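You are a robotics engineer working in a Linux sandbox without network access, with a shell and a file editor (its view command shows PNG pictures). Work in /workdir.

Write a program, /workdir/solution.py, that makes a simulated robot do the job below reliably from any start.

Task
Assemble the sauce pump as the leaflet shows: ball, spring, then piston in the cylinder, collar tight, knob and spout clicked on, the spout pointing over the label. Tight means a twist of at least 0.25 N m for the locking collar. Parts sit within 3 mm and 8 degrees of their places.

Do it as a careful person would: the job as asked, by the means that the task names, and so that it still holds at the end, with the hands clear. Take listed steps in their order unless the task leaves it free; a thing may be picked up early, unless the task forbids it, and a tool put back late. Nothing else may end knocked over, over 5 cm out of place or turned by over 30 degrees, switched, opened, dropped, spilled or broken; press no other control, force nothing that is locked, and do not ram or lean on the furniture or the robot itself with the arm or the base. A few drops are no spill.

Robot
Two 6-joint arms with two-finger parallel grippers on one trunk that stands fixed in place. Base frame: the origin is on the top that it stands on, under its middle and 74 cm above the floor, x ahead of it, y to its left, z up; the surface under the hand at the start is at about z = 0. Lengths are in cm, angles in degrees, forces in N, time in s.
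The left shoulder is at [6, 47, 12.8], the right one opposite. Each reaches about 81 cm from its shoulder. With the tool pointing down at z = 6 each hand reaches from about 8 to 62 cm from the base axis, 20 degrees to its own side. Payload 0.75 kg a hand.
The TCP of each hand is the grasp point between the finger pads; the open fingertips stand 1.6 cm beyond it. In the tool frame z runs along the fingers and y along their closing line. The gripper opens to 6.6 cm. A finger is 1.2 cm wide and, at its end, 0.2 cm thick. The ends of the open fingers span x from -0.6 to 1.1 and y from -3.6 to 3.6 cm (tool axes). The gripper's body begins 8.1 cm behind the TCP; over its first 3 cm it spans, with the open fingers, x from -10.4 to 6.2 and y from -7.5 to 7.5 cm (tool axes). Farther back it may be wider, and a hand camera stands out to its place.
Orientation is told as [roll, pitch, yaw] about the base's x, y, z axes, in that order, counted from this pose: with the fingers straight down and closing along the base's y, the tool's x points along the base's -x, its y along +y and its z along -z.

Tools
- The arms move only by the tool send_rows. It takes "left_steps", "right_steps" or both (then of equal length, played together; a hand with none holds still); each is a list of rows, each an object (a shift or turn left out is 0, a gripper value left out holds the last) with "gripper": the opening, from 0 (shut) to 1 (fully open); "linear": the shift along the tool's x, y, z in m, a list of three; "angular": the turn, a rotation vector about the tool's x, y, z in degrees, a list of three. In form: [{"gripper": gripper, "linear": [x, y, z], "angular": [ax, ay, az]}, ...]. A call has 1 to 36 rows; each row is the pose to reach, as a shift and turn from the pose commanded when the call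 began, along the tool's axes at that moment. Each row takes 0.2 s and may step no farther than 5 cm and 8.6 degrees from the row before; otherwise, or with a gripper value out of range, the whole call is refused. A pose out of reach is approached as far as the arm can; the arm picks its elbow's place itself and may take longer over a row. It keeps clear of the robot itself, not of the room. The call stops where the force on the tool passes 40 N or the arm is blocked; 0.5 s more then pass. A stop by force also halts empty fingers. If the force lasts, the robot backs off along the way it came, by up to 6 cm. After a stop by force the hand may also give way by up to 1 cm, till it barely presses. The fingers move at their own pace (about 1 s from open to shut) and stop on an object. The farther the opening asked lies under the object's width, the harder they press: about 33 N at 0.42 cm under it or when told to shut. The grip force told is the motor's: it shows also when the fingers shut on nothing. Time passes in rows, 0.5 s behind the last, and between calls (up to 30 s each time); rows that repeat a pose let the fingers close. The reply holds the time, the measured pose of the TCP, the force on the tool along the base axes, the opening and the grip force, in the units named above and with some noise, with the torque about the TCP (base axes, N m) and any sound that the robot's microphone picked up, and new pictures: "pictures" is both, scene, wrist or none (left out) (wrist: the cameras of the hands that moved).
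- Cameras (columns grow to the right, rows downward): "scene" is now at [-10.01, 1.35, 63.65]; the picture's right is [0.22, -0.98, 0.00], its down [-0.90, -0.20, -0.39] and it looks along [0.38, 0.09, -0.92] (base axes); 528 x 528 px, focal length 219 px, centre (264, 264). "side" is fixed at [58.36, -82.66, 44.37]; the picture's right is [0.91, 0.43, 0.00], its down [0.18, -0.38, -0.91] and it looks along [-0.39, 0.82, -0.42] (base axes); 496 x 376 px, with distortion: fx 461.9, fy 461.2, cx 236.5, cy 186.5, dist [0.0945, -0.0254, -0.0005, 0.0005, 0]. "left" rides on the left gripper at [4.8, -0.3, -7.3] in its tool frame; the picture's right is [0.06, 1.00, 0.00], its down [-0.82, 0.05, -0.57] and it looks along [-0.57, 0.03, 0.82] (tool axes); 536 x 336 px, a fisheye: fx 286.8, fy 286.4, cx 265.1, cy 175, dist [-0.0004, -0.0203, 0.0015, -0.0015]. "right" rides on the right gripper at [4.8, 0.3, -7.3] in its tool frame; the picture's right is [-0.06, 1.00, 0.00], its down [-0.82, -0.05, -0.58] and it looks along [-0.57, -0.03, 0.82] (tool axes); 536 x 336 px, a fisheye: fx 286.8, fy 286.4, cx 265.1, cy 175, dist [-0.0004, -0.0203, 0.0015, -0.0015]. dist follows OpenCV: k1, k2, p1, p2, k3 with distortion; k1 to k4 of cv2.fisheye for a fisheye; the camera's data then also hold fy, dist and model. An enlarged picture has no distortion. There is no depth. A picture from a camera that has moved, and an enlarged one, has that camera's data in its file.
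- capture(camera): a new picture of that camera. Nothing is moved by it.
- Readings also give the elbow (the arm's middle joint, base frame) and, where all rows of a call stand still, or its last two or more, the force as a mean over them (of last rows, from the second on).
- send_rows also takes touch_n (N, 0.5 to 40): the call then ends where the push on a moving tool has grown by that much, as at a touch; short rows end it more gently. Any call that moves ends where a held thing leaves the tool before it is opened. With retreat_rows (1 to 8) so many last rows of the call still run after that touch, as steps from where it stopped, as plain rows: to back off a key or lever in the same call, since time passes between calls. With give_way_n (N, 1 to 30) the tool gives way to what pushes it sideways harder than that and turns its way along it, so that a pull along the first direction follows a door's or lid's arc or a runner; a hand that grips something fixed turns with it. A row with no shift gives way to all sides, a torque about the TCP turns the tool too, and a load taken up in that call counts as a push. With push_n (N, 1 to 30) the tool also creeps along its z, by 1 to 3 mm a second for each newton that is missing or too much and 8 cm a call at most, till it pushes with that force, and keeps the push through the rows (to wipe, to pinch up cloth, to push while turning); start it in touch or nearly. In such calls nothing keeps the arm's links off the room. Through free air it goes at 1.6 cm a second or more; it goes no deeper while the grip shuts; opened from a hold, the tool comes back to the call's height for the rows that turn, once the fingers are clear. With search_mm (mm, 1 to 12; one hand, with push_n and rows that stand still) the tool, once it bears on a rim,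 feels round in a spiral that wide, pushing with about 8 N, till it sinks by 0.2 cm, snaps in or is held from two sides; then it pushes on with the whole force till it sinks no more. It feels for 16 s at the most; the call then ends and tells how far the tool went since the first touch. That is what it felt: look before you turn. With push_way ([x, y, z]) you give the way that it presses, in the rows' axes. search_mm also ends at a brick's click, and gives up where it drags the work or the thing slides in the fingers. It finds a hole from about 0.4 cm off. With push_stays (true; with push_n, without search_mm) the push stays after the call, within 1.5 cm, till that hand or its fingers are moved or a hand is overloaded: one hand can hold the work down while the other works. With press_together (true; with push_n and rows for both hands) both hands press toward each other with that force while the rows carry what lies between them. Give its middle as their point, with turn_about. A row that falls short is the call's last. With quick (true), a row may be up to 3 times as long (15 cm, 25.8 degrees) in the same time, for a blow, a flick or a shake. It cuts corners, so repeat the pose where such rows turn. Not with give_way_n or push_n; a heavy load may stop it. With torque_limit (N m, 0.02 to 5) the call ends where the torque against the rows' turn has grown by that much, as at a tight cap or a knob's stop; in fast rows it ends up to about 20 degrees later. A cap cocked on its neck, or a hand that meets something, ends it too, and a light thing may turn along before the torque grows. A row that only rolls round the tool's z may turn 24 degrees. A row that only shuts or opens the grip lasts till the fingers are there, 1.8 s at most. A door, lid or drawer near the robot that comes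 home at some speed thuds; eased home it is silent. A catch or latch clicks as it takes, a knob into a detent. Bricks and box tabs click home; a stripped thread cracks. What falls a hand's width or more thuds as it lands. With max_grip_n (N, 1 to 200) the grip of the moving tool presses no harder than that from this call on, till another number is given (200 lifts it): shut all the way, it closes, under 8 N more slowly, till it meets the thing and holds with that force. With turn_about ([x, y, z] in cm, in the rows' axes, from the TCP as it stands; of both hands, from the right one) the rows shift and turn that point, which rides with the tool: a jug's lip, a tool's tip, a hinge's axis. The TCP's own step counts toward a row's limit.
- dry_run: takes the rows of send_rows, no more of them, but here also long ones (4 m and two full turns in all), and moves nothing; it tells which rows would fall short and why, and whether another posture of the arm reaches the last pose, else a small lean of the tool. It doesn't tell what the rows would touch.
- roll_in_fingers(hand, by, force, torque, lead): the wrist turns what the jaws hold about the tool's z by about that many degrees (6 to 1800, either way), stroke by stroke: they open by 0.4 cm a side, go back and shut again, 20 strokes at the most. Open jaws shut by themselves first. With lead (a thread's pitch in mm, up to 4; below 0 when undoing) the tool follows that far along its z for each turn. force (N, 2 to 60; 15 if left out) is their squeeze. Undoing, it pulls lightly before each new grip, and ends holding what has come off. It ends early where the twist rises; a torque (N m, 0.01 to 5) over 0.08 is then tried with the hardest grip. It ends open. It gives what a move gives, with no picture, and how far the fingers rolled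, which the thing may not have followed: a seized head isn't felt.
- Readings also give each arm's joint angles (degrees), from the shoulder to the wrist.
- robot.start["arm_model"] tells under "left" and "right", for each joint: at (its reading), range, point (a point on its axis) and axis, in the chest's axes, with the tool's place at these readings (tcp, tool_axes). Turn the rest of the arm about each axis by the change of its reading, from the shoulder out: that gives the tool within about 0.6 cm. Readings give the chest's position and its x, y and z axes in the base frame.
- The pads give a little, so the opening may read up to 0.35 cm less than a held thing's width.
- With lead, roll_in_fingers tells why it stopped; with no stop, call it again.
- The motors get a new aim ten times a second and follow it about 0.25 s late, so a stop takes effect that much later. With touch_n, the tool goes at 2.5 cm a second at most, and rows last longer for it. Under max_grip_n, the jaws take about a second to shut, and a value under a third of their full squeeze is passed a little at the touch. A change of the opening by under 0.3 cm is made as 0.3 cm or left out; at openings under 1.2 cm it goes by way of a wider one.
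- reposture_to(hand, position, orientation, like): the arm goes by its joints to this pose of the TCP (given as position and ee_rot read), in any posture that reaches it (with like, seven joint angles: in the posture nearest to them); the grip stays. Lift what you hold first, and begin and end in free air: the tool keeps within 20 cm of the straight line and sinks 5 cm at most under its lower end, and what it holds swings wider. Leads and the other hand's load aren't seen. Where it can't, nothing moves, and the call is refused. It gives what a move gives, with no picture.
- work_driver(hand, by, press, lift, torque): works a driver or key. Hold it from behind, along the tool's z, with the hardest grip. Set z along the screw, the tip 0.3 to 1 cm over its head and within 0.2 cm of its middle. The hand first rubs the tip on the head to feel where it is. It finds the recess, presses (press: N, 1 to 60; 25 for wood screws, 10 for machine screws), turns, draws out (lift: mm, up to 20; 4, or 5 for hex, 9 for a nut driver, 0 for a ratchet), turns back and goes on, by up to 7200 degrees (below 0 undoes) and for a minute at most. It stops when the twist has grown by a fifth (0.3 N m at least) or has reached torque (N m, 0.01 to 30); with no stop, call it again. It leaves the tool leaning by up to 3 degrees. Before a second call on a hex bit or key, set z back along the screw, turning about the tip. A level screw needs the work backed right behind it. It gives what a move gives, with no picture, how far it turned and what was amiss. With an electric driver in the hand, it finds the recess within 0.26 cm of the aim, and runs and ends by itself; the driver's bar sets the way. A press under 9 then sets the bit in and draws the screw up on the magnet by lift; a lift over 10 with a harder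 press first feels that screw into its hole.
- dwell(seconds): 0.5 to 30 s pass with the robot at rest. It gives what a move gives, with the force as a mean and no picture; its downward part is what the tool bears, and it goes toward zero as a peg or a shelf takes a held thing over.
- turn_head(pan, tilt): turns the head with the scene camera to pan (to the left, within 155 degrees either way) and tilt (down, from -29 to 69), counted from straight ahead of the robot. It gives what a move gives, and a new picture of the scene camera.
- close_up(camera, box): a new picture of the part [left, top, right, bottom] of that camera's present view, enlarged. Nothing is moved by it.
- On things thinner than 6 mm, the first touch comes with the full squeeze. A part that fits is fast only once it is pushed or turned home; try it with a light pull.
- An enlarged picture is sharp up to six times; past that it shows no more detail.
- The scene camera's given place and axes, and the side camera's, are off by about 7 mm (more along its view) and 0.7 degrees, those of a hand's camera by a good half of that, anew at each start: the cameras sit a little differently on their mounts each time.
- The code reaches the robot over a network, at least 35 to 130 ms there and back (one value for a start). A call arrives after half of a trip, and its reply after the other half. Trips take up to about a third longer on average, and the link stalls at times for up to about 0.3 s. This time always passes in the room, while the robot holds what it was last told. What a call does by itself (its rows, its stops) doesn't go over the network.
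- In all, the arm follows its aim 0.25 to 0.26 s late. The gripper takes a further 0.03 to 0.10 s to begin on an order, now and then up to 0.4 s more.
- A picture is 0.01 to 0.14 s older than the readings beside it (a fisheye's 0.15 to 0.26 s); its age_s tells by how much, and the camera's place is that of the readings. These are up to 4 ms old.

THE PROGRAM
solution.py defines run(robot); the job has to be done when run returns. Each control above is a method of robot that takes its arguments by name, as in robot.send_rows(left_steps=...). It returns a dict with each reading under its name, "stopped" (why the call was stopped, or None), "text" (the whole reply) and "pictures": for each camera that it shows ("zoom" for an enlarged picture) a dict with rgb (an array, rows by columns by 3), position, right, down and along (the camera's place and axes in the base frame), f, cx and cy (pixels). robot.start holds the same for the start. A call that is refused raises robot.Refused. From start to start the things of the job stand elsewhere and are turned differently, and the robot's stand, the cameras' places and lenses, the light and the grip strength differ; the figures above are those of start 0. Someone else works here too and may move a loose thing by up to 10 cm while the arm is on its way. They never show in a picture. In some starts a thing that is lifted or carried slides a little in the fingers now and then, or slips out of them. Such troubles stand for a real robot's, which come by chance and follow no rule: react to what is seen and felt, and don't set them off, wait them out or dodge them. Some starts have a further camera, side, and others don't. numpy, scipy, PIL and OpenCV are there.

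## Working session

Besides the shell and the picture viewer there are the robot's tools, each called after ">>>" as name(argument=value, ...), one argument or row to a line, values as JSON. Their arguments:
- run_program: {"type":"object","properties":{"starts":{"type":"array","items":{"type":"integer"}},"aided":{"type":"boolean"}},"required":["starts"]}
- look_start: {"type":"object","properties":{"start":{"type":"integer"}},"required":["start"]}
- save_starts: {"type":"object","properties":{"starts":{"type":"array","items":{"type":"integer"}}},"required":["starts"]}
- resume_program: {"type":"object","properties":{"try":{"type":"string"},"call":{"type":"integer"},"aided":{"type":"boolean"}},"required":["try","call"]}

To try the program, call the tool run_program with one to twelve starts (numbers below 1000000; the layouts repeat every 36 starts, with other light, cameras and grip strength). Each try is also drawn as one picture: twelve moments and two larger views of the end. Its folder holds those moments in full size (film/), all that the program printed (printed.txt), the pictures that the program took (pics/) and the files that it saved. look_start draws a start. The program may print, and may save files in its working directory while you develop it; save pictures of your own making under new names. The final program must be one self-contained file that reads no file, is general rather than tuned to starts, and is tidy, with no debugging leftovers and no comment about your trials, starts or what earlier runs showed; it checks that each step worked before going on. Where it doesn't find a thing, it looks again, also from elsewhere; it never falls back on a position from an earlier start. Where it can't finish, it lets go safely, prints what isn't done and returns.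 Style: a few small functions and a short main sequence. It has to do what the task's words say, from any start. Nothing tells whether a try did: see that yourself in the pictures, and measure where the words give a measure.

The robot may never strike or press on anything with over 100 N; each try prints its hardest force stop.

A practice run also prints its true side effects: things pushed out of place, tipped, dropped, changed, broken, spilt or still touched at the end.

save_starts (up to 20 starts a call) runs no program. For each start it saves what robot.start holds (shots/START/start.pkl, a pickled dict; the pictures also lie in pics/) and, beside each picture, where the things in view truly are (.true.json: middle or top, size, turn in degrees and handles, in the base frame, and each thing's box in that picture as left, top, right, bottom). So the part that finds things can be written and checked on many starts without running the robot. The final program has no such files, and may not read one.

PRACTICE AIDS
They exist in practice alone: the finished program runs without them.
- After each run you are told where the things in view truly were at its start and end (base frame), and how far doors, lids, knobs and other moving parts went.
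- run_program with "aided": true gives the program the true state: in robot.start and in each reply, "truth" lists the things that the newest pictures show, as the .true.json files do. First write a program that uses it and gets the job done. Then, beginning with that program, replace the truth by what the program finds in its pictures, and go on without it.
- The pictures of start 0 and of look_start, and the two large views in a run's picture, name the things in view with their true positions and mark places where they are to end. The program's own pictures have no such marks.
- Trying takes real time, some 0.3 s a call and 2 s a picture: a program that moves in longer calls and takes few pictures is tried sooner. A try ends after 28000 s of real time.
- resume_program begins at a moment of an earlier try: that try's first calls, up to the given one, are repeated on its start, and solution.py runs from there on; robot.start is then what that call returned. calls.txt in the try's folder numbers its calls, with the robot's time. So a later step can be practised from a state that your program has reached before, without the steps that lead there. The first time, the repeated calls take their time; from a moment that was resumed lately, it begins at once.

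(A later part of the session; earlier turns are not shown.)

```bash
cd /workdir && cat src/20_fit.py src/30_arm.py
```

```text
# ---------------------------------------------------------------- fitting models to pictures


class Body:
    """Solids at a pose.  `spread` is the covariance of a nudge of it; None holds it fixed to its parent."""

    def __init__(self, name, solids, T, spread=None, parent=None, step=0.25):
        self.name, self.solids, self.local, self.parent = name, solids, T, parent
        self.spread, self.step = spread, step
        self.match, self.seen = 0.0, 0

    @property
    def T(self):
        return self.local if self.parent is None else self.parent.T @ self.local

    @T.setter
    def T(self, T):
        self.local = T if self.parent is None else inv(self.parent.T) @ T

    @property
    def p(self):
        return self.T[:3, 3]

    def chain(self):
        return ([] if self.spread is None else [self]) + ([] if self.parent is None else self.parent.chain())

    def corners(self):
        return apply(self.T, [c for solid in self.solids for c in itertools.product(*solid.box.T)])

    def hull(self):
        """Some points all over the body, in its own frame."""
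        return np.vstack([e[0] for solid in self.solids for e in solid.edges(np.array([30.0, 40.0, 50.0]), 1.2)])

    def gap(self, P):
        local = apply(inv(self.T), P)
        return np.min([solid.gap(local) for solid in self.solids], 0)

    def outline(self, eye, others=(), step=None):
        """Points and directions (base frame) of the edges that can be seen from `eye`."""
        T = self.T
        found = [e for solid in self.solids for e in solid.edges(apply(inv(T), eye), step or self.step)]
        P, along = apply(T, np.vstack([e[0] for e in found])), np.vstack([e[1] for e in found]) @ T[:3, :3].T
        for body in [self] + [b for b in others if b is not self]:
            back = inv(body.T)
            for solid in body.solids:
                keep = ~hides(solid, apply(back, P), apply(back, eye))
                P, along = P[keep], along[keep]
        return P, along


def spread(shift, tilt, R=None):
    """Covariance of a nudge from its standard deviations along and about the axes R."""
    axes = np.kron(np.eye(2), np.eye(3) if R is None else R)
    return axes @ np.diag(np.r_[np.broadcast_to(shift, 3), np.broadcast_to(tilt, 3)] ** 2 + 1e-8) @ axes.T


class View:
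    """A picture.  Its camera rides on the body `mount`, at the pose `local`."""

    def __init__(self, picture, mount, local):
        self.picture, self.mount, self.local = picture, mount, local
        self.rgb = picture["rgb"]
        smooth = cv2.GaussianBlur(self.rgb.astype(np.float32), (0, 0), 0.8)
        self.smooth = 2.5 * smooth - 1.5 * smooth.mean(2, keepdims=True)
        self.size = np.array(self.rgb.shape[1::-1])

    @property
    def T(self):
        return self.mount.T @ self.local

    @property
    def eye(self):
        return self.T[:3, 3]

    def project(self, P):
        pic, Q = self.picture, apply(inv(self.T), P)
        xy = Q[..., :2] / np.maximum(Q[..., 2:], 1e-3)
        if pic.get("model") == "fisheye":
            r = np.linalg.norm(xy, axis=-1, keepdims=True) + 1e-9
            t = np.arctan(r)
            xy = xy * t * (1 + sum(k * t ** (2 * i + 2) for i, k in enumerate(pic["dist"]))) / r
        return xy * [pic["f"], pic.get("fy", pic["f"])] + [pic["cx"] - 0.5, pic["cy"] - 0.5]

    def within(self, uv, margin=3):
        return np.all((uv > margin) & (uv < self.size - 1 - margin), -1)

    def colours(self, uv):
        flat = uv.reshape(len(uv), -1, 2).astype(np.float32)
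        return cv2.remap(self.smooth, flat, None, cv2.INTER_LINEAR, borderMode=cv2.BORDER_REPLICATE).reshape(*uv.shape[:-1], 3)

    def trace(self, body, others=(), step=None):
        """The body's visible edge points, their pixels and their normals in the picture."""
        P, along = body.outline(self.eye, others, step)
        uv = self.project(P)
        way = unit(self.project(P + 0.01 * along) - uv)
        keep = self.within(uv)
        return P[keep], uv[keep], (way[:, ::-1] * [1, -1])[keep]

    def edges_near(self, uv, normal, reach, count=4):
        """Offsets along the normals (pixels) and strengths (0 to 1) of the strongest edges near each point."""
        steps = np.arange(-max(reach, 12) - 2, max(reach, 12) + 3.0)
        side = normal[:, ::-1] * [1, -1]
        grid = uv[:, None, None] + steps[:, None, None] * normal[:, None, None] + np.arange(-3, 4, 1.5)[:, None] * side[:, None, None]
        colour = self.colours(grid).mean(2)
        slope = np.linalg.norm(colour[:, 2:] - colour[:, :-2], axis=2) / (colour[:, 1:-1].mean(2) + 60) * 100
        before, mid, after = slope[:, :-2], slope[:, 1:-1], slope[:, 2:]
        floor = max(4 * np.percentile(slope, 30), 3.5)
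        strength = np.where((mid >= before) & (mid > after) & (np.abs(steps[2:-2]) <= reach), mid ** 2 / (mid ** 2 + floor ** 2), 0)
        green = colour @ [-0.5, 1, -0.5]
        strength *= 0.75 + 0.25 * np.minimum(np.abs(green[:, 4:] - green[:, :-4]) / (0.4 * np.ptp(green, axis=1, keepdims=True) + 4), 1)
        place = steps[2:-2] + np.clip(0.5 * (before - after) / np.minimum(before - 2 * mid + after, -1e-6), -1, 1)
        best = np.argsort(-strength, 1)[:, :count]
        return np.take_along_axis(place, best, 1), np.take_along_axis(strength, best, 1)


def free_nodes(views, bodies):
    return list(dict.fromkeys(node for b in [v.mount for v in views] + list(bodies) for node in b.chain()[::-1]))


def nudge_all(free, d):
    for k, node in reversed(list(enumerate(free))):
        node.T = nudged(node.T, d[6 * k:6 * k + 6])


def motion(view, body, others, free, step=None):
    """The body's edge pixels and normals, the pixels per cm, and how these pixels move with a nudge of the
    free bodies and with a slight distortion of the model."""
    P, uv, normal = view.trace(body, others, step)
    slope = np.column_stack([np.sum((view.project(P + 0.01 * e) - uv) * normal, 1) for e in np.eye(3)]) / 0.01
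    J = np.zeros((len(P), 6 * len(free)))
    for sign, chain in ((1, body.chain()), (-1, view.mount.chain())):
        for node in chain:
            k = 6 * free.index(node)
            J[:, k:k + 6] += sign * np.c_[slope, np.radians(np.cross(P - node.p, slope))]
    corners = body.corners()
    out = 2 * (P - corners.mean(0)) / np.ptp(corners, axis=0)
    return uv, normal, np.linalg.norm(slope, axis=1, keepdims=True), J, (slope[:, :, None] * out[:, None]).reshape(-1, 9)


def linearise(views, bodies, others, free, reach):
    """For all edge points: how they move with the free bodies and with distortions, and where edges lie near them (cm)."""
    found = []
    for view, (owner, body) in itertools.product(views, enumerate(bodies)):
        uv, normal, scale, J, warp = motion(view, body, [*bodies, *others], free)
        if len(uv) > 3:
            place, strength = view.edges_near(uv, normal, int(np.clip(reach * np.median(scale), 3, 40)), 5)
            warp = np.kron(np.eye(len(bodies))[owner], warp)
            found.append((J / scale, warp / scale, place / scale, strength, np.hypot(0.45 / scale[:, 0], 0.015), np.full(len(uv), owner)))
    return [np.concatenate(column) for column in zip(*found)]


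def fit(views, bodies, others=(), reach=0.6):
    """Moves the bodies, and the mounts of the cameras, till the models' edges lie on those in the pictures.

    Sets each body's `match` (the share of its visible edges that was found) and `seen` (their number), and
    returns the covariance of the free bodies' nudges.
    """
    free = free_nodes(views, bodies)
    prior = block_diag(*[np.linalg.inv(node.spread) for node in free])
    moved, rng = np.zeros(len(prior)), np.random.default_rng(0)
    cover = np.linalg.inv(prior)
    for body in bodies:
        body.match, body.seen = 0.0, 0
    for width, starts, haze in ((reach, 48, 0.3), (0.3, 96, 0.13), (0.25, 96, 0.13), (0.12, 1, 0.15)):
        terms = linearise(views, bodies, others, free, width)
        if not terms:
            break
        J, warp, place, strength, noise, owner = terms
        if starts == 1:
            J, moved = np.hstack([J, warp]), np.r_[moved, np.zeros(warp.shape[1])]
            prior = block_diag(prior, np.eye(warp.shape[1]) / 0.025 ** 2)
        wide = np.linalg.inv(prior + J.T @ J / len(J) * len(prior) / (0.5 * width) ** 2)
        d = rng.standard_normal((starts, len(prior))) @ np.linalg.cholesky(wide).T
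        d[0] = 0
        for blur in width * haze * np.array([1, 0.7, 0.45, 0.25, 0.1, 0, 0]):
            sigma = np.hypot(noise, blur)
            miss = place - (d @ J.T)[:, :, None]
            like = strength * np.exp(-0.5 * (miss / (1.5 * sigma[:, None])) ** 2)
            weight = like / (like.sum(2, keepdims=True) + 0.15) / (8 * sigma[:, None] ** 2)
            H = (J.T * weight.sum(2)[:, None]) @ J + prior
            d += np.linalg.solve(H, ((weight * miss).sum(2) @ J - (d + moved) @ prior)[..., None])[..., 0]
        best = np.argmax(like.max(2).sum(1) / 4 - 0.5 * np.sum((d + moved) @ prior * (d + moved), 1))
        nudge_all(free, d[best])
        moved, cover = moved + d[best], np.linalg.inv(H[best])
        for k, body in enumerate(bodies):
            body.seen = int(np.sum(owner == k))
            body.match = float(like[best].max(1)[owner == k].sum() / max(body.seen, 1))
    return cover


def edge_maps(view, shrink):
    """How strong an edge lies at each pixel of the shrunk picture, for eight directions of its normal."""
    small = cv2.resize(view.smooth, None, fx=1 / shrink, fy=1 / shrink, interpolation=cv2.INTER_AREA)
    level = (small.mean(2, keepdims=True) + 60) / 25
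    gx, gy = cv2.Sobel(small, -1, 1, 0) / level, cv2.Sobel(small, -1, 0, 1) / level
    xx, xy, yy = (cv2.GaussianBlur(np.sum(a * b, 2), (0, 0), 0.7) for a, b in ((gx, gx), (gx, gy), (gy, gy)))
    floor = max(16 * np.percentile(xx + yy, 30), 25)
    maps = []
    for a in np.arange(8) * np.pi / 4:
        across = np.maximum((xx - yy) * np.cos(a) + 2 * xy * np.sin(a) - 0.4 * (xx + yy), 0)
        maps.append((across / (across + floor)).astype(np.float32))
    return maps


def shift_scores(maps, shrink, uv, normal, radius):
    """Mean edge strength under the points, for every shift of them by up to `radius` shrunk pixels."""
    bins = np.rint(np.arctan2(normal[:, 1], normal[:, 0]) * 8 / np.pi).astype(int) % 8
    cells = np.rint((uv + 0.5) / shrink - 0.5).astype(int)
    total, (rows, columns) = np.zeros((2 * radius + 1,) * 2, np.float32), maps[0].shape
    for b, (u, v) in zip(bins.tolist(), cells.tolist()):
        left, top, right, bottom = max(u - radius, 0), max(v - radius, 0), min(u + radius + 1, columns), min(v + radius + 1, rows)
        if left < right and top < bottom:
            total[top - v + radius:bottom - v + radius, left - u + radius:right - u + radius] += maps[b][top:bottom, left:right]
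    return total / max(len(uv), 1)


def slide(view, bodies, others=()):
    """Brings the bodies roughly onto their edges, by the likeliest nudge that shifts and rolls them in the picture."""
    free = free_nodes([view], bodies)
    uv, normal, scale, J, _ = (np.vstack(c) for c in zip(*[motion(view, b, [*bodies, *others], free) for b in bodies]))
    if len(uv) < 12:
        return
    arms, cover = uv - uv.mean(0), block_diag(*[node.spread for node in free])
    plain = np.c_[normal, np.radians(arms[:, 0] * normal[:, 1] - arms[:, 1] * normal[:, 0])]
    A = np.linalg.solve(plain.T @ plain + 0.1 * np.eye(3), plain.T @ J)
    doubt = A @ cover @ A.T + 0.01 * np.eye(3)
    shrink = max(1, int(round(0.1 * np.median(scale) + 0.02 * arms.std(0).max())))
    maps, cells = edge_maps(view, shrink), int(3 * np.sqrt(doubt.diagonal()[:2].max()) / shrink) + 1
    v, u = (np.indices((2 * cells + 1,) * 2) - cells) * shrink
    count, best = int(min(np.sqrt(doubt[2, 2]), 8)), (-1, None)
    for roll in 2.5 * np.arange(-count, count + 1):
        R, moves = turn(z=roll)[:2, :2], np.stack([u, v, roll + 0 * u], -1).reshape(-1, 3)
        scores = shift_scores(maps, shrink, arms @ R.T + uv.mean(0), normal @ R.T, cells).ravel()
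        scores -= 0.006 * np.sum(moves @ np.linalg.inv(doubt) * moves, 1)
        best = max(best, (scores.max(), moves[scores.argmax()]), key=lambda pair: pair[0])
    nudge_all(free, cover @ A.T @ np.linalg.solve(doubt, best[1]))

# ---------------------------------------------------------------- the arms


class Trouble(Exception):
    """A step did not go as planned."""


def camera_pose(picture):
    u, _, vt = np.linalg.svd(np.column_stack([picture["right"], picture["down"], picture["along"]]))
    return frame(picture["position"], u @ vt)


def balls(xs, ys, zs, radius):
    return np.array([(*p, radius) for p in itertools.product(xs, ys, zs)])


BULK = np.vstack([balls((-1.5, 1.5), np.linspace(-6, 6, 7), [-9.6], 1.7), balls([4.8], [0], (-7.6, -9.5), 1.6),
                  balls((-8.2, -5.2), (-1.2, 1.2), (-10.4, -13.5), 2.4), balls([0], [0], (-12, -16, -20), 4)])


def hand_balls(opening):
    """Balls (x, y, z, radius) that fill out the hand, in the tool's frame."""
    one = np.vstack([balls(np.linspace(a + r, b - r, n), [opening / 2 + r], [z], r) for z, a, b, r, n in (
        (1.5, -0.3, 0.7, 0.1, 3), (0.8, -0.6, 1.1, 0.25, 3), (0, -0.9, 1.4, 0.45, 3), (-1.2, -1.4, 2, 0.75, 3),
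        (-2.8, -2, 2.6, 1.15, 3), (-4.6, -2.6, 2.6, 1.3, 3), (-6.6, -2.8, 2.8, 1.6, 2))])
    return np.vstack([one, one * [1, -1, 1, 1], BULK])


class Arm:
    """One arm.  Joints: waist, upper arm from the vertical, elbow, and the wrist's roll, pitch and roll.

    The true hand lies off the read one.  `error` holds what the pictures have taught about that: the joints'
    offsets, their sag under gravity, and a shift of the shoulder.
    """
    SLACK = np.array([0.15, 1.3, 0.5, 0.2, 0.0, 0.15])
    DRIFT = np.array([0.08, 0.1, 0.12, 0.25, 0.25, 0.2] + 7 * [0])

    def __init__(self, robot, name):
        self.robot, self.name, self.side = robot, name, 1 if name == "left" else -1
        model = robot.start["arm_model"][name]
        corners = np.array([model["point"][i] for i in (1, 3, 5)] + [model["tcp"]])
        self.shoulder, self.links = corners[0] + robot.start["chest position"], np.linalg.norm(np.diff(corners, axis=0), axis=1)
        self.limits = np.array([sorted((-75 * self.side, 70 * self.side)), (-70, 79), (14, 158), (-125, 125), (18, 123), (-171, 171)])
        self.error, self.cover = np.zeros(13), np.diag(np.array([1, 1, 1, 2.5, 2.5, 2.5, 0.7, 0.7, 0.7, 0.7, 0.9, 0.9, 0.7]) ** 2)
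        self.hand, self.load, self.way, self.q = Body("hand", [], np.eye(4), step=0.15), None, np.zeros(6), None
        self.note(robot.start)
        self.lens = robot.start["pictures"][name]
        self.mount, self.lens_shift = inv(self.read) @ camera_pose(self.lens), np.zeros(3)

    # Kinematics, for one pose or for many.

    def chain(self, q):
        """The poses of the elbow, the wrist and the tool."""
        q = np.moveaxis(q, -1, 0)
        elbow = frame(self.shoulder) @ about(2, q[0]) @ about(1, q[1]) @ frame(self.links[0] * UP)
        wrist = elbow @ about(1, q[2]) @ frame(self.links[1] * UP)
        return elbow, wrist, wrist @ about(2, q[3]) @ about(1, q[4]) @ about(2, q[5]) @ frame(self.links[2] * UP)

    def joints(self, T):
        a, b, c = self.links
        x, y, z = np.moveaxis(T[..., :3, 3] - c * T[..., :3, 2] - self.shoulder, -1, 0)
        d = np.sqrt(x * x + y * y + z * z)
        waist, lift, bend = np.degrees([np.arctan2(y, x), np.arccos(z / d) - np.arccos(np.clip((d * d + a * a - b * b) / (2 * a * d), -1, 1)),
                                        np.arccos(np.clip((d * d - a * a - b * b) / (2 * a * b), -1, 1))])
        R = about(1, -lift - bend) @ about(2, -waist) @ T
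        wrist = np.degrees([np.arctan2(R[..., 1, 2], R[..., 0, 2]), np.arccos(np.clip(R[..., 2, 2], -1, 1)), np.arctan2(R[..., 2, 1], -R[..., 2, 0])])
        return np.stack([waist, lift, bend, *wrist], -1)

    def offsets(self, q, error):
        lift, fore, roll, pitch = np.radians([q[..., 1], q[..., 1] + q[..., 2], q[..., 3], q[..., 4]])
        weight = [0 * lift, np.sin(lift) + 0.6 * np.sin(fore), np.sin(fore), -np.sin(fore) * np.sin(roll) * np.sin(pitch),
                  np.sin(fore) * np.cos(roll) * np.cos(pitch) + np.cos(fore) * np.sin(pitch), 0 * lift]
        return error[:6] + np.stack(weight, -1) * np.r_[0, error[6:10], 0]

    def true(self, q, error=None):
        """Where the hand truly is at these readings."""
        error = self.error if error is None else error
        return frame(error[10:]) @ self.chain(q + self.offsets(q, error))[2]

    def aim(self, T):
        """The readings at which the hand truly is at T."""
        q = self.joints(frame(-self.error[10:]) @ T)
        return q - self.offsets(q - self.offsets(q, self.error), self.error)

    def strain(self, T):
        """How near T takes the joints to their limits; infinite where it is out of reach."""
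        q = self.aim(T)
        room = np.minimum(q - self.limits[:, 0], self.limits[:, 1] - q)
        return np.where(room.min(-1) > 0, np.sum(3 * np.exp(-np.abs(room) / [2, 5, 10, 25, 6, 25]), -1), np.inf)

    def room(self, T, things, opening=None, loaded=False):
        """The least gap between the arm, with the hand at each of the poses T, and the table or the things."""
        filling = hand_balls(self.width if opening is None else opening)
        if loaded and self.load:
            P = apply(self.load.local, self.load.hull())
            filling = np.vstack([filling, np.c_[P, np.zeros(len(P))]])
        elbow, wrist = (link[:, None, :3, 3] for link in self.chain(self.joints(T))[:2])
        P = np.concatenate([filling[:, :3] @ T[:, :3, :3].transpose(0, 2, 1) + T[:, None, :3, 3],
                            elbow + np.linspace(0, 0.85, 6)[:, None] * (wrist - elbow)], 1)
        radius, gap = np.r_[filling[:, 3], np.full(6, 4)], P[..., 2].ravel()
        for thing in things:
            if thing is not self.load:
                gap = np.minimum(gap, thing.gap(P.reshape(-1, 3)))
        return (gap.reshape(P.shape[:2]) - radius).min(1)

    # Learning from pictures.

    def slopes(self):
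        T = self.true(self.q)
        return np.column_stack([offset(T, self.true(self.q, self.error + 0.01 * e)) / 0.01 for e in np.eye(13)])

    def doubt(self):
        J = self.slopes()
        return J @ self.cover @ J.T + spread(0.003, 0.003)

    def learn(self, cover):
        """Takes over the hand's fitted pose, which is known to within `cover`."""
        before = self.doubt()
        gain = self.cover @ self.slopes().T @ np.linalg.inv(before)
        self.cover = self.cover - gain @ (before - cover) @ gain.T
        for _ in range(3):
            self.error = self.error + gain @ offset(self.true(self.q), self.hand.T)
        self.hand.T = self.true(self.q)

    def wide(self):
        """The camera's whole field, to foresee what a picture would show."""
        return View(self.lens, self.hand, frame(self.lens_shift) @ self.mount)

    def view(self, P):
        """A new picture of the hand's camera that takes in the points P, enlarged as far as they allow."""
        wide = self.wide()
        uv = np.clip(wide.project(P), 0, wide.size)
        half = max(np.ptp(uv, axis=0).max() / 2 + 5, 45)
        if 2 * half > 0.9 * wide.size.min():
            picture = self.robot.capture(camera=self.name)["pictures"][self.name]
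        else:
            middle = np.clip((uv.min(0) + uv.max(0)) / 2, half, wide.size - half)
            picture = self.robot.close_up(camera=self.name, box=[int(v) for v in (*middle - half, *middle + half)])["pictures"]["zoom"]
        camera, R = camera_pose(picture), self.read[:3, :3]
        self.place(frame(camera[:3, 3] - R @ self.mount[:3, 3], R))
        return View(picture, self.hand, frame(self.lens_shift) @ inv(self.read) @ camera)

    # Moving.

    def place(self, read):
        q = self.joints(read)
        if self.q is not None:
            self.cover = self.cover + np.diag(self.DRIFT ** 2) * min(np.abs(q - self.q).max() / 30, 1)
        self.read, self.q = read, q
        self.hand.T = self.true(q)

    def note(self, reply):
        R = Rotation.from_euler("xyz", reply[self.name + "_ee_rot"], degrees=True).as_matrix() @ TOOL_DOWN
        self.reply, self.width = reply, reply[self.name + "_width"]
        self.hand.solids = fingers(self.width)
        self.place(frame(reply[self.name + "_position"], R))
        return reply

    def send(self, path, **options):
        """Sends the joints along `path`, adding the slack of each joint that turns back."""
        extra, rows = np.zeros(6), []
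        for before, q in zip([self.q, *path], path):
            way = np.where(np.abs(q - before) > 0.06, np.sign(q - before), self.way)
            extra, self.way = extra + (way - self.way) * self.SLACK / 2, way
            step = inv(self.read) @ self.chain(q + extra)[2]
            rows.append({"linear": (step[:3, 3] / 100).tolist(), "angular": turn_of(step[:3, :3]).tolist()})
        return self.note(self.robot.send_rows(**{self.name + "_steps": rows}, **options))

    def follow(self, path):
        while len(path):
            stopped = self.send(path[:14])["stopped"]
            if stopped:
                raise Trouble(f"the {self.name} arm was stopped: {stopped}")
            path = path[14:]

    def line(self, T, step=1.5):
        """The joints' path for a straight move of the hand."""
        d = offset(self.hand.T, T)
        count = int(max(np.linalg.norm(d[:3]) / step, np.linalg.norm(d[3:]) / 4)) + 1
        poses = np.array([nudged(self.hand.T, d * (k + 1) / count) for k in range(count)])
        path = self.aim(poses)
        if np.any(path < self.limits[:, 0] - 3) or np.any(path > self.limits[:, 1] + 3):
            raise Trouble(f"the {self.name} arm does not reach that far")
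        return path

    def move(self, T, within=0.4, tries=3, tip=(0, 0, 0)):
        """Moves straight to T, and corrects till the point `tip` of the hand is that near its place."""
        for _ in range(tries):
            miss = apply(T, tip) - apply(self.hand.T, tip)
            if np.linalg.norm(miss * [1, 1, 0.5]) < within and np.linalg.norm(offset(self.hand.T, T)[3:]) < 1.5:
                return
            self.follow(self.line(T))

    def swing(self, *corners):
        """The joints' path through the corners, in steps that one row may take."""
        path = []
        for a, b in zip(corners, corners[1:]):
            count = int(np.abs(b - a) @ [1.9, 1.9, 1.5, 0.9, 0.9, 0.7] / 6.5) + 1
            path += [a + (b - a) * (k + 1) / count for k in range(count) if np.any(a != b)]

    def travel(self, T, things):
        """Goes to T by the joints, lifting the arm on the way as far as the things call for."""
        goal, lift = self.aim(T), np.array([0, -9.0, 0, 0, 0, 0])
        for up, down in sorted(itertools.product(range(6), repeat=2), key=lambda pair: sum(pair) + 0.5 * max(pair)):
            path = self.swing(self.q, self.q + up * lift, goal + down * lift, goal)
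            poses = self.true(np.vstack([self.q, path]))
            room, places = self.room(poses, things, loaded=True), poses[:, :3, 3]
            need = np.minimum(*[room[end] + 0.3 * np.linalg.norm(places - places[end], axis=1) for end in (0, -1)])
            if np.all(room > np.minimum(need, 3) - 0.3) and path[:, 1].min() > self.limits[1, 0]:
                self.follow(path)
                return self.move(T, 0.8)
        raise Trouble(f"the {self.name} arm finds no free way")

    def grip(self, opening, force=200):
        row = {"gripper": float(np.clip(opening / 6.6, 0, 1))}
        self.note(self.robot.send_rows(**{self.name + "_steps": [row]}, max_grip_n=force))
        return self.width
```

```bash
cd /workdir && cat src/40_look.py src/60_steps.py
```

```text
# ---------------------------------------------------------------- looking with the hands

ON_TABLE = spread([0.25, 0.25, 0.04], [0.2, 0.2, 1.5])
SIGHT = unit([-0.34, 0, 0.94])
FOUND = 0.35


class Bench:
    """The robot, and what it knows of the things before it."""

    def __init__(self, robot):
        self.robot, self.arms, self.things = robot, [Arm(robot, name) for name in ("left", "right")], {}
        self.fixtures = [Body("post", [Lathe([(0, 0), (5.5, 0), (5.5, 70), (0, 70)])], frame((-5, 0, 0)))]
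        self.fixtures += [Body("foot", [Lathe([(0, 0), (8.5, 0), (8.5, 15), (0, 15)])], frame(arm.shoulder * [1, 1, 0])) for arm in self.arms]

    def __getitem__(self, name):
        return self.things[name]

    def around(self, *but):
        return [thing for thing in (*self.things.values(), *self.fixtures) if thing not in but]

    def near(self, arm, bodies):
        """What may hide the bodies from the arm's camera."""
        P = np.vstack([body.corners() for body in bodies])
        return [arm.hand] + [thing for thing in self.things.values() if thing.gap(P).min() < 10]

    def park(self, arm):
        arm.travel(arm.true(np.array([25.0 * arm.side, -10, 95, 0, 95, 0])), self.around())

    def travel(self, arm, T):
        for other in self.arms:
            if other is not arm and other.side * other.q[0] < 15:
                self.park(other)
        arm.travel(T, self.around())


def look(bench, arm, *groups, margin=1.0):
    """Fits the hand and the groups of bodies to a new picture.  Nothing changes unless each group's first body is found."""
    bodies = [body for group in groups for body in group]
    others, wide = bench.near(arm, bodies), arm.wide()
    P = np.vstack([wide.trace(group[0], others)[0] for group in groups])
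    if not len(P):
        return None
    view = arm.view(np.vstack([P + margin * way for way in (*np.eye(3), *-np.eye(3))]))
    arm.hand.spread = arm.doubt()
    before = [(node, node.local) for node in free_nodes([view], bodies)]
    for group in groups:
        slide(view, group, others)
    cover = fit([view], bodies, others)
    if all(group[0].match > FOUND and group[0].seen > 12 for group in groups):
        arm.learn(cover[:6, :6])
        return view
    for node, local in before:
        node.local = local
    return None


def look_at_fingers(arm):
    """Finds how the camera sits on the hand."""
    lens = Body("lens", [], np.eye(4), spread(0.3, 0.02))
    hand = Body("hand", arm.hand.solids, np.eye(4), step=0.15)
    view = View(arm.lens, lens, arm.mount)
    slide(view, [hand])
    fit([view], [hand], reach=0.3)
    if hand.match > FOUND:
        arm.lens_shift = lens.p


def postures(azimuths, tilts, leans=(0,)):
    """Turns of a hand that points down: about the vertical, about its closing line, and sideways."""
    a, t, s = np.array(list(itertools.product(azimuths, tilts, leans)), float).T
    return about(2, a) @ frame(R=TOOL_DOWN) @ about(1, t) @ about(0, s)


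def cheapest(cost, extra):
    """The index with the least `cost + extra(indices)` and that sum; `extra` is only asked where it matters."""
    order, best = np.argsort(cost), (None, np.inf)
    for k in range(0, len(order), 40):
        some = order[k:k + 40]
        if not cost[some[0]] < best[1]:
            break
        total = cost[some] + extra(some)
        best = min(best, (some[total.argmin()], total.min()), key=lambda pair: pair[1])
    return best


def viewpoint(bench, arm, target, side=UP, distance=25):
    """A pose from which the hand's camera sees the point `target`, as nearly as may be from that side, and its cost."""
    T = frame(target) @ postures(range(0, 360, 15), range(-70, 41, 10), (-30, -15, 0, 15, 30)) @ frame(-arm.mount[:3, 3] - distance * SIGHT)
    cost = arm.strain(T) + 30 * (1 + T[:, :3, :3] @ SIGHT @ unit(side))
    k, cost = cheapest(cost, lambda some: np.where(arm.room(T[some], bench.around(), loaded=True) > 4, 0, np.inf))
    return None if k is None else T[k], cost


def lookout(bench, arm, T, hosts, ring):
    """A pose near T from which the camera, looking past the held part, best tells where the points `ring` of the hosts are."""
    shifts = np.array(list(itertools.product(*2 * [(-12, -8, -4.5, -2, 0, 2, 4.5, 8, 12)], (0, 3, 7))), float)
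    poses = np.array([frame(shift) @ T for shift in shifts])
    fine = np.isfinite(arm.strain(poses)) & (arm.room(poses, bench.around(), loaded=True) > 1.2)
    cost = np.where(fine, 0.006 * np.linalg.norm(shifts, axis=1), np.inf)
    here, others, wide = arm.hand.T, bench.near(arm, hosts) + [arm.load], arm.wide()
    arm.hand.spread = spread(0.4, 1.0)
    free = free_nodes([wide], hosts)

    def doubt(k):
        arm.hand.T = poses[k]
        information = np.linalg.inv(arm.hand.spread)
        for host in hosts:
            uv, _, scale, J, _ = motion(wide, host, others, free, 0.5)
            J = (J[:, :6] / scale)[wide.within(uv, 12)]
            information = information + J.T @ J / 0.25 ** 2
        moves = np.array([np.r_[way, np.radians(np.cross(p - arm.hand.p, way))] for p in ring for way in np.diag([1, 1, 0.4])])
        return np.sqrt(np.sum(moves @ np.linalg.inv(information) * moves) / len(ring))

    k = cheapest(cost, lambda some: np.array([doubt(k) if fine[k] else 0 for k in some]))[0]
    arm.hand.T = here
    return T if k is None else poses[k]


def get_bearings(bench, arm):
    """Teaches the arm where it truly is, by looks at the large things."""
    marks = [bench[name] for name in ("lid", "jar", "stand", "rack") if name in bench.things]
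    marks.sort(key=lambda mark: np.linalg.norm(mark.p - arm.shoulder))
    count = 0
    for mark in marks:
        T = viewpoint(bench, arm, mark.corners().mean(0))[0]
        if T is not None and count < 3:
            bench.travel(arm, T)
            count += bool(look(bench, arm, [mark], margin=3))
    if not count:
        raise Trouble(f"the {arm.name} hand's camera recognises nothing")

# ---------------------------------------------------------------- handling the parts

ANY_WAY, TILTS = range(0, 360, 15), range(-80, 81, 10)


def grips(point, width, opening, depth, azimuths=ANY_WAY, tilts=TILTS):
    """Ways to take a part: the pads meet it at `point`, `depth` behind the fingertips."""
    return [(G, width, opening) for G in frame(point) @ postures(azimuths, tilts) @ frame((-0.2, 0, depth - 1.6))]


GRIPS = {
    "jar": [g for point, azimuth in (((4.85, 0), 90), ((-4.85, 0), 90), ((0, 6.65), 0), ((0, -6.65), 0))
            for g in grips((*point, 7.9), 0.3, 2.6, 0.8, (azimuth, azimuth + 180), range(-40, 41, 10))],
    "lid": grips((*NECK, 2.2), 3.74, 5.8, 0.8, tilts=range(-50, 51, 10)),
    "cylinder": grips((0, 0, 10.25), 3.6, 5.6, 0.55),
    "ball": grips((0, 0, 0.8), 1.6, 3.2, 0.35),
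    "spring": grips((0, 0, 4.0), 1.94, 3.8, 0.6),
    "piston": grips((0, 0, 6.8), 0.98, 3.4, 0.9),
    "collar": grips((0, 0, 1.6), 5.0, 6.6, 0.9),
    "knob": grips((0, 0, 1.8), 4.0, 6.0, 0.8),
}
FORCES = {"spring": 10, "ball": 15}

# part: its host, its place in the host's frame, how high above that it starts to enter and is let go, its possible turns
SEATS = {
    "jar": ("stand", (0, 0, 1.4), 7.1, 0.3, (0, 180)),
    "lid": ("jar", (0, 0, 7.97), 0.63, 0, (0,)),
    "cylinder": ("lid", (*NECK, -6.53), 9.6, 0.2, ANY_WAY),
    "ball": ("cylinder", (0, 0, 0.4), 10.45, 10.25, ANY_WAY),
    "spring": ("cylinder", (0, 0, 2.4), 8.4, 5.3, ANY_WAY),
    "piston": ("cylinder", (0, 0, 7.2), 3.6, 0, ANY_WAY),
    "collar": ("cylinder", (0, 0, 8.57), 6.4, 0.8, ANY_WAY),
    "knob": ("piston", (0, 0, 6.8), 1.0, 0, ANY_WAY),
}


def crowding(room, least):
    return np.where(room > least, 4 * np.exp(least - np.maximum(room, least)), np.inf)


def back(distance):
    return frame((0, 0, -distance))


def seats(bench, name):
    """The poses that the part may have in its place."""
    host, place, *_, turns = SEATS[name]
    return frame(apply(bench[host].T, place)) @ about(2, yaw_of(bench["stand"].T) + np.array(turns, float))


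def plan(bench, part, goals, rise):
    """The arm and the grip with which the part is best taken to one of the goals."""
    G, widths, openings = (np.array(column) for column in zip(*GRIPS[part.name]))
    best = (np.inf, None, None)
    for arm in bench.arms:
        T, ends = part.T @ G, goals[None] @ G[:, None]
        taking = np.maximum.reduce([arm.strain(T), arm.strain(T @ back(6)), arm.strain(raised(T, 5))])
        taking += 4 * (1 + T[:, 2, 2]) + 2 * np.maximum(T[:, 2, 0], 0) + 40 * T[:, 2, 1] ** 2
        for opening in set(openings):
            some = np.isfinite(taking) & (openings == opening)
            if some.any():
                taking[some] += crowding(np.minimum(*[arm.room(T[some] @ back(d), bench.around(part), opening) for d in (0, 2.5)]), 0.15)
        cost = (taking[:, None] + np.maximum(arm.strain(ends), arm.strain(raised(ends, rise + 2.5))) + 4 * (1 + ends[..., 2, 2])).ravel()
        k, cost = cheapest(cost, lambda some: crowding(arm.room(ends.reshape(-1, 4, 4)[some], bench.around(part), widths.max()), -0.1))
        if cost < best[0]:
            best = (cost, arm, GRIPS[part.name][k // len(goals)])
    return best[1:]


def pick(bench, arm, part, grip):
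    G, width, opening = grip
    bench.travel(arm, part.T @ G @ back(6))
    arm.grip(opening)
    part.spread = ON_TABLE + spread([0.6, 0.6, 0], 0)
    if not look(bench, arm, [part], margin=2):
        raise Trouble(f"the {part.name} is not where it was")
    part.spread = ON_TABLE
    arm.move(part.T @ G @ back(2.8), 0.2)
    if not look(bench, arm, [part]):
        raise Trouble(f"the {part.name} is not where it was")
    for distance in (1.6, 0.8):
        arm.move(part.T @ G @ back(distance), 0.1, 1)
    sink(arm, part.T @ G)
    if abs(arm.grip(0, FORCES.get(part.name, 200)) - width + 0.15) > 0.35:
        raise Trouble(f"the fingers missed the {part.name}")
    T = part.T
    part.parent, arm.load = arm.hand, part
    part.T = T
    arm.move(raised(arm.hand.T, 4))


def held(arm):
    """The held part, as a group to look at."""
    arm.load.spread = spread([0.15, 0.08, 0.15], [1, 3, 1], arm.hand.T[:3, :3])
    return [arm.load]


def sink(arm, T, press=0.8):
    """Lowers the hand to T, or till it is commanded `press` below what stops it.  Returns how far it stays above T."""
    lost, left = 0.0, arm.hand.p[2] - T[2, 3]
    while left > 0.12 and lost < press:
        step = np.clip(left / 2, 0.25, 1.0)
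        arm.follow(arm.line(raised(T, left - step)))
        was, left = left, arm.hand.p[2] - T[2, 3]
        lost = max(lost + step - (was - left), 0)
    return left


def release(bench, arm, opening, host):
    part = arm.load
    arm.grip(opening)
    T, part.parent, arm.load = part.T, host, None
    part.T, part.spread = T, spread(0.05, 0.4)


def lineage(body):
    return [] if body is None else [body] + lineage(body.parent)


def insert(bench, arm, part, host=None):
    """Lowers the held part into its place.  Returns how far it stays above the height at which it is to be let go."""
    name, _, entry, low, _ = SEATS[part.name]
    hosts = lineage(bench[host or name])
    goals = raised(seats(bench, part.name), low) @ inv(part.local)
    cost = np.maximum(arm.strain(goals), arm.strain(raised(goals, entry - low + 2.5)))
    k = cheapest(cost, lambda some: crowding(arm.room(goals[some], bench.around(), arm.width), -0.8))[0]
    if k is None:
        raise Trouble(f"the {part.name} sits badly in the fingers")

    def goal(height):
        return raised(seats(bench, part.name)[k], height) @ inv(part.local)

    ring = part.hull()
    ring = apply(raised(seats(bench, part.name)[k], entry), ring[ring[:, 2] < ring[:, 2].min() + 1])
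    bench.travel(arm, lookout(bench, arm, goal(entry + 2.5), hosts[:2], ring))
    if not look(bench, arm, hosts, held(arm)):
        raise Trouble(f"the {part.name} or the {name} is not to be seen")
    arm.move(raised(goal(entry + 2.5), max(arm.hand.p[2] - goal(entry + 2.5)[2, 3], 0) / 2), 0.3)
    arm.move(goal(entry + 2.0), 0.2)
    sink(arm, goal(entry + 1.0))
    look(bench, arm, held(arm) + hosts)
    while arm.room(goal(low)[None], bench.around())[0] < 0 and low < entry - 0.3:
        low += 0.1
    arm.move(goal(entry + 0.6), 0.08, 3, part.local[:3, 3])
    return sink(arm, goal(low), 0.6)
```

```bash
cd /workdir && cat mk.sh exp/dbg.py exp/common.py exp/m1.py exp/c2.py exp/c3.py
```

```text
#!/bin/bash
cd /workdir; cat src/[0-9]*.py exp/dbg.py "$@" > solution.py; python3 -m py_compile solution.py

import pickle, time, os, sys, traceback
np.set_printoptions(precision=2,suppress=True,linewidth=170)
TN={'sauce pump stand':'stand','sauce jar':'jar','pump lid':'lid','pump cylinder':'cylinder','valve ball':'ball','pump spring':'spring','pump piston':'piston','locking collar':'collar','plunger knob':'knob','pump spout':'spout','leaflet':'leaflet'}
class Spy:
    def __init__(s,robot): s.r=robot; s.start=robot.start; s.Refused=robot.Refused; s.truth={}; s.n=0; s.pics=0; s.eat(robot.start); s.last=robot.start
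    def eat(s,r):
        for t in r.get('truth') or []:
            if t['name'] in TN: s.truth[TN[t['name']]]=t
    def __getattr__(s,k):
        f=getattr(s.r,k)
        def g(**kw):
            r=f(**kw); s.n+=1; s.pics+=len(r.get('pictures') or {})
            if r.get('pictures'): s.eat(r)
            if 'clock' in r: s.last=r
            odd={a:b for a,b in r.items() if not(a.startswith(('left','right','chest','head')) or a in('text','clock','truth','pictures','arm_model','taken') or 'times;' in a or a.startswith(('stops so','stopped in'))) and b is not None}
            if odd: print('   !',s.n,k,odd)
            return r
        return g
HALF=dict(stand=4.25,jar=4.3,lid=1.55,cylinder=5.4,ball=0.8,spring=2.4,piston=3.9,collar=1.4,knob=1.35)
def centre(b): return apply(b.T,(0,-2.9,3.25) if b.name=='spout' else (0,0,HALF.get(b.name,0)))
LOOKS=[]
_look=look; _fit=fit; LAST={}
def fit(views,bodies,others=(),reach=0.6):
    r=_fit(views,bodies,others,reach)
    LAST['fit']=(views,bodies,[v.trace(b,[*bodies,*others])[1] for v in views[:1] for b in bodies]); return r
def snapshot(arm):
    return dict(q=arm.q.copy(),error=arm.error.copy(),cover=arm.cover.copy())
def look(bench,arm,*groups,**kw):
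    h0=arm.hand.T.copy(); t0=time.process_time(); bodies=[b for g in groups for b in g]
    pre=strip(bench); pre.pop('start'); pre['arms']=None; pre['hands']={a.name:(a.hand.T.copy(),a.width) for a in bench.arms}; LAST.clear(); hs=arm.doubt()
    r=_look(bench,arm,*groups,**kw); k=len(LOOKS); LOOKS.append(1)
    if not LAST: print(' look',k,'nothing in view'); return r
    v=LAST['fit'][0][0]; pic=dict(v.picture); pic['rgb']=cv2.imencode('.png',v.rgb)[1]
    pickle.dump(dict(pre=pre,arm=arm.name,pic=pic,local=v.local,doubt=hs,groups=[[b.name for b in g] for g in groups],truth=dict(bench.robot.truth),ok=bool(r),kw=kw),open(f'look{k:03d}.pkl','wb'))
    views,bs,U=LAST['fit']; im=views[0].rgb.copy()
    for j,uv in enumerate(U):
        for u in uv: cv2.circle(im,tuple(np.rint(u*16).astype(int).tolist()),8,[(255,0,255),(255,255,0),(0,255,255),(255,128,0)][j%4],-1,cv2.LINE_AA,4)
    cv2.imwrite(f'look{k:03d}.jpg',im[...,::-1],[1,90])
    tr=bench.robot.truth
    print(f' look{k} #{bench.robot.n} {arm.name[0]} {"ok" if r else "FAIL"} hand{offset(h0,arm.hand.T)} {time.process_time()-t0:.1f}s',' '.join(f'{b.name}:{b.match:.2f}/{b.seen}'+(f'{centre(b)-tr[b.name]["centre"]} t{angle(b.T[:3,2],UP):.0f}/{tr[b.name]["tilt"]}' if b.name in tr else '') for b in bodies))
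    return r
def from_truth(bench):
    for n,t in bench.robot.truth.items():
        c=np.array(t['centre'],float)
        if n=='leaflet': bench.fixtures.append(Body(n,[Block([(x,y,z) for x in(-21,21) for y,z in((-9.7,0),(9.7,0),(4.5,26.5),(9.7,26.5))])],frame(c*[1,1,0],turn(z=t['yaw'])))); continue
        if n=='spout': R=turn(z=t['yaw']+180)@turn(y=-t['tilt']); T=frame(c-R@[0,-2.9,3.25],R)
        else: T=frame(c-HALF[n]*UP,turn(z=t['yaw']))
        bench.things[n]=Body(n,MODELS[n],T,ON_TABLE,step=0.25 if n in('stand','jar','lid') else 0.15)
        if n=='ball': bench.things['rack']=Body('rack',MODELS['rack'],frame(c*[1,1,0],turn(z=-90)),ON_TABLE,step=0.3)
def save(bench,tag):
    r=bench.robot; bench.robot=None
    for a in bench.arms: a.robot=None
    pickle.dump(strip(bench),open(f'ck_{tag}.pkl','wb')); bench.robot=r
    for a in bench.arms: a.robot=r
    print('== checkpoint',tag,'call',r.n,'pics',r.pics,'clock',r.last['clock'],'cpu',round(time.process_time()))
def strip(bench):
    nm=lambda b: None if b is None else next((a.name for a in bench.arms if a.hand is b),b.name)
    return dict(things={n:(b.local,b.spread,nm(b.parent),b.step) for n,b in bench.things.items()},fixtures=[(b.name,b.T) for b in bench.fixtures],
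      arms=[dict(error=a.error,cover=a.cover,way=a.way,lens_shift=a.lens_shift,lens=a.lens,mount=a.mount,shoulder=a.shoulder,links=a.links,load=nm(a.load),limits=a.limits) for a in bench.arms],start=START.get('s'))
START={}
def restore(robot,path):
    d=pickle.load(open(path,'rb')); now=robot.start; robot.start=d['start']; START['s']=d['start']; bench=Bench(robot)
    for n,(T,sp,par,step) in d['things'].items(): bench.things[n]=Body(n,MODELS[n],T,sp,step=step)
    look_up={**bench.things,**{a.name:a.hand for a in bench.arms},None:None}
    for n,(T,sp,par,step) in d['things'].items(): bench[n].parent=look_up[par]
    for n,T in d['fixtures']:
        if n=='leaflet': bench.fixtures.append(Body(n,[Block([(x,y,z) for x in(-21,21) for y,z in((-9.7,0),(9.7,0),(4.5,26.5),(9.7,26.5))])],T))
    for a,s in zip(bench.arms,d['arms']): a.__dict__.update(s); a.load=look_up[s['load']]; a.q=None; a.note(now)
    return bench
_send=Arm.send; VERB=[False]
MV=open('moves.txt','w')
def torques(arm):
    r=arm.reply; F=np.array(r[arm.name+'_ft_force']); M=np.array(r[arm.name+'_ft_torque']); e,w,t=arm.chain(arm.q); ax=e[:3,1]
    return np.array([(np.cross((t[:3,3]-p)/100,F)+M)@a for p,a in ((arm.shoulder,UP),(arm.shoulder,ax),(e[:3,3],ax))])
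def send(self,path,**o):
    T=self.true(path[-1]); q0=self.q; r=_send(self,path,**o)
    line=f'    #{self.robot.n} {self.name[0]} {sys._getframe(2).f_code.co_name} rows{len(path)} miss{offset(T,self.hand.T)} z{self.hand.p[2]:.2f} F{r[self.name+"_ft_force"]} tau{torques(self)} ask{(path[-1]-q0)[:3]} got{(self.q-q0)[:3]} w{self.width}'
    print(line,file=MV,flush=True)
    if VERB[0]: print(line)
    return r
Arm.send=send
def refind(bench,n):
    for a in bench.arms: bench.park(a)
    bench.robot.turn_head(pan=0,tilt=60); keep=dict(bench.things); fx=list(bench.fixtures); from_truth(bench); keep[n]=bench[n]; bench.things=keep; bench.fixtures=fx
def tr(bench,*ns): print('   truth',{k:(v['centre'],v['yaw'],v['tilt']) for k,v in bench.robot.truth.items() if k in ns})
def get(bench,n):
    for attempt in range(3):
        part=bench[n]; t0=time.process_time(); _,_,entry,low,_=SEATS[n]
        arm,grip=plan(bench,part,raised(seats(bench,n),low),entry-low); print('==',n,arm.name,'tilt',angle(grip[0][:3,2],-UP),grip[0][2,0].round(2),arm.aim(part.T@grip[0]),time.process_time()-t0)
        try: pick(bench,arm,part,grip); return arm,grip
        except Trouble as e: print(e); refind(bench,n)
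def do(bench,n):
    robot=bench.robot; arm,grip=get(bench,n); part=bench[n]; host=bench[SEATS[n][0]]
    print('width',arm.width,'in hand',offset(part.local,inv(grip[0]))); print('left',insert(bench,arm,part),robot.n)
    release(bench,arm,grip[2],host); arm.move(arm.hand.T@back(5))
    if n in ('ball','spring'):
        part.T=seats(bench,n)[0]; bench.travel(arm,viewpoint(bench,arm,apply(host.T,(0,0,10.8)),UP,14)[0]); look(bench,arm,lineage(host))
    else:
        part.T=raised(part.T,seats(bench,n)[0][2,3]-part.p[2]); part.spread=spread(0.25,2.5); look(bench,arm,lineage(part)); print('   seat',part.local[:3,3]-SEATS[n][1],angle(part.local[:3,2],UP))
    part.spread=spread(0.05,0.4); tr(bench,n,'stand')
    save(bench,n)
def begin(robot):
    robot=Spy(robot); START['s']=robot.start
    bench=Bench(robot)
    for a in bench.arms: look_at_fingers(a); print(a.name,a.lens_shift)
    for a in bench.arms: bench.park(a)
    robot.turn_head(pan=0,tilt=60); from_truth(bench)
    for a in bench.arms: get_bearings(bench,a); print(a.error)
    save(bench,'cal'); return bench
def push(arm,n,rows=3,**o):
    p0=arm.hand.T.copy(); t0=arm.reply['clock']
    r=arm.note(arm.robot.send_rows(**{arm.name+'_steps':[{'linear':[0,0,0]}]*rows},push_n=n,push_way=(arm.hand.T[:3,:3].T@-UP).tolist(),**o))
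    print('  push',n,rows,offset(p0,arm.hand.T),'z',arm.hand.p[2].round(2),'F',r[arm.name+'_ft_force'],r.get(arm.name+'_mean force'),torques(arm),round(r['clock']-t0,1),r['stopped']); return r
def renew(bench,names):
    for n in names:
        b=bench[n]; b.parent=bench[SEATS[n][0]]; b.local=frame(SEATS[n][1],turn(z=round(yaw_of(b.local)/180)*180 if n in('jar','lid') else 0)); b.spread=spread([0.05,0.05,0.02],[0.1,0.1,0.4])
    bench['lid'].spread=spread([0.2,0.2,0.02],[0.1,0.1,2])
    for a in bench.arms[::-1]:
        a.cover=a.cover+np.eye(13)*0.3**2
        bench.travel(a,viewpoint(bench,a,bench['lid'].p,UP,27)[0]); look(bench,a,lineage(bench['lid'])+[bench[n] for n in names if n in('collar','piston','knob')],margin=2)
    bench['lid'].spread=spread([0.05,0.05,0.02],[0.1,0.1,0.4])
def run(robot):
    bench=begin(robot)
    for n in ('jar','lid','cylinder','ball','spring','piston'): do(bench,n)
def roll(arm,by,step,dz=0,**o):
    n=int(np.ceil(abs(by)/step)); q0=arm.q[5]; p0=arm.hand.p.copy(); t0=arm.reply['clock']
    r=arm.note(arm.robot.send_rows(**{arm.name+'_steps':[{'linear':[0,0,dz/100*(k+1)/n],'angular':[0,0,by*(k+1)/n]} for k in range(n)]},**o))
    print('  roll',by,'got',round(arm.q[5]-q0,1),'q',arm.q[5].round(),arm.hand.p-p0,'F',r[arm.name+'_ft_force'],'M',r[arm.name+'_ft_torque'],'w',arm.width,r[arm.name+'_gripper_force'],round(r['clock']-t0,1),r['stopped']); return r
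def run(robot):
    robot=Spy(robot); bench=restore(robot,'/workdir/runs/023_start7/ck_over.pkl'); arm=bench.arms[1]; part=bench['collar']
    for k in range(9):
        arm.grip(6.2); 
        while arm.q[5]>-95: roll(arm,max(-100-arm.q[5],-170),20)
        arm.grip(0,15)
        for j in range(2): 
            r=roll(arm,100,10,0.07,torque_limit=0.3,pictures='wrist'); tr(bench,'collar','lid')
            if r['stopped']: break
        if r['stopped']: break
    for t in (0.1,0.2,0.3,0.4,0.6):
        r=roll(arm,24,2,0,torque_limit=t,pictures='wrist'); tr(bench,'collar','lid','stand'); r=arm.note(robot.dwell(seconds=0.5)); print(r['right_ft_torque'])
    save(bench,'tight')
def run(robot):
    robot=Spy(robot); bench=restore(robot,'/workdir/runs/024_start7/ck_tight.pkl'); arm=bench.arms[1]
    arm.grip(6.6); arm.move(arm.hand.T@back(8))
    renew(bench,('jar','lid','cylinder','ball','spring','piston','collar'))
    arm,grip=get(bench,'knob'); part=bench['knob']; VERB[0]=True
    print('width',arm.width,'in hand',offset(part.local,inv(grip[0]))); print('left',insert(bench,arm,part,'piston'),robot.n)
    look(bench,arm,held(arm)+lineage(bench['lid'])); tr(bench,'knob','piston')
    save(bench,'knob_on')
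    for n,o in ((3,{}),(3,dict(search_mm=3)),(8,{}),(12,{}),(16,{}),(20,{}),(25,{})):
        r=push(arm,n,8 if not o else 3,pictures='wrist',**o); tr(bench,'knob','piston')
    save(bench,'knob_in')
```

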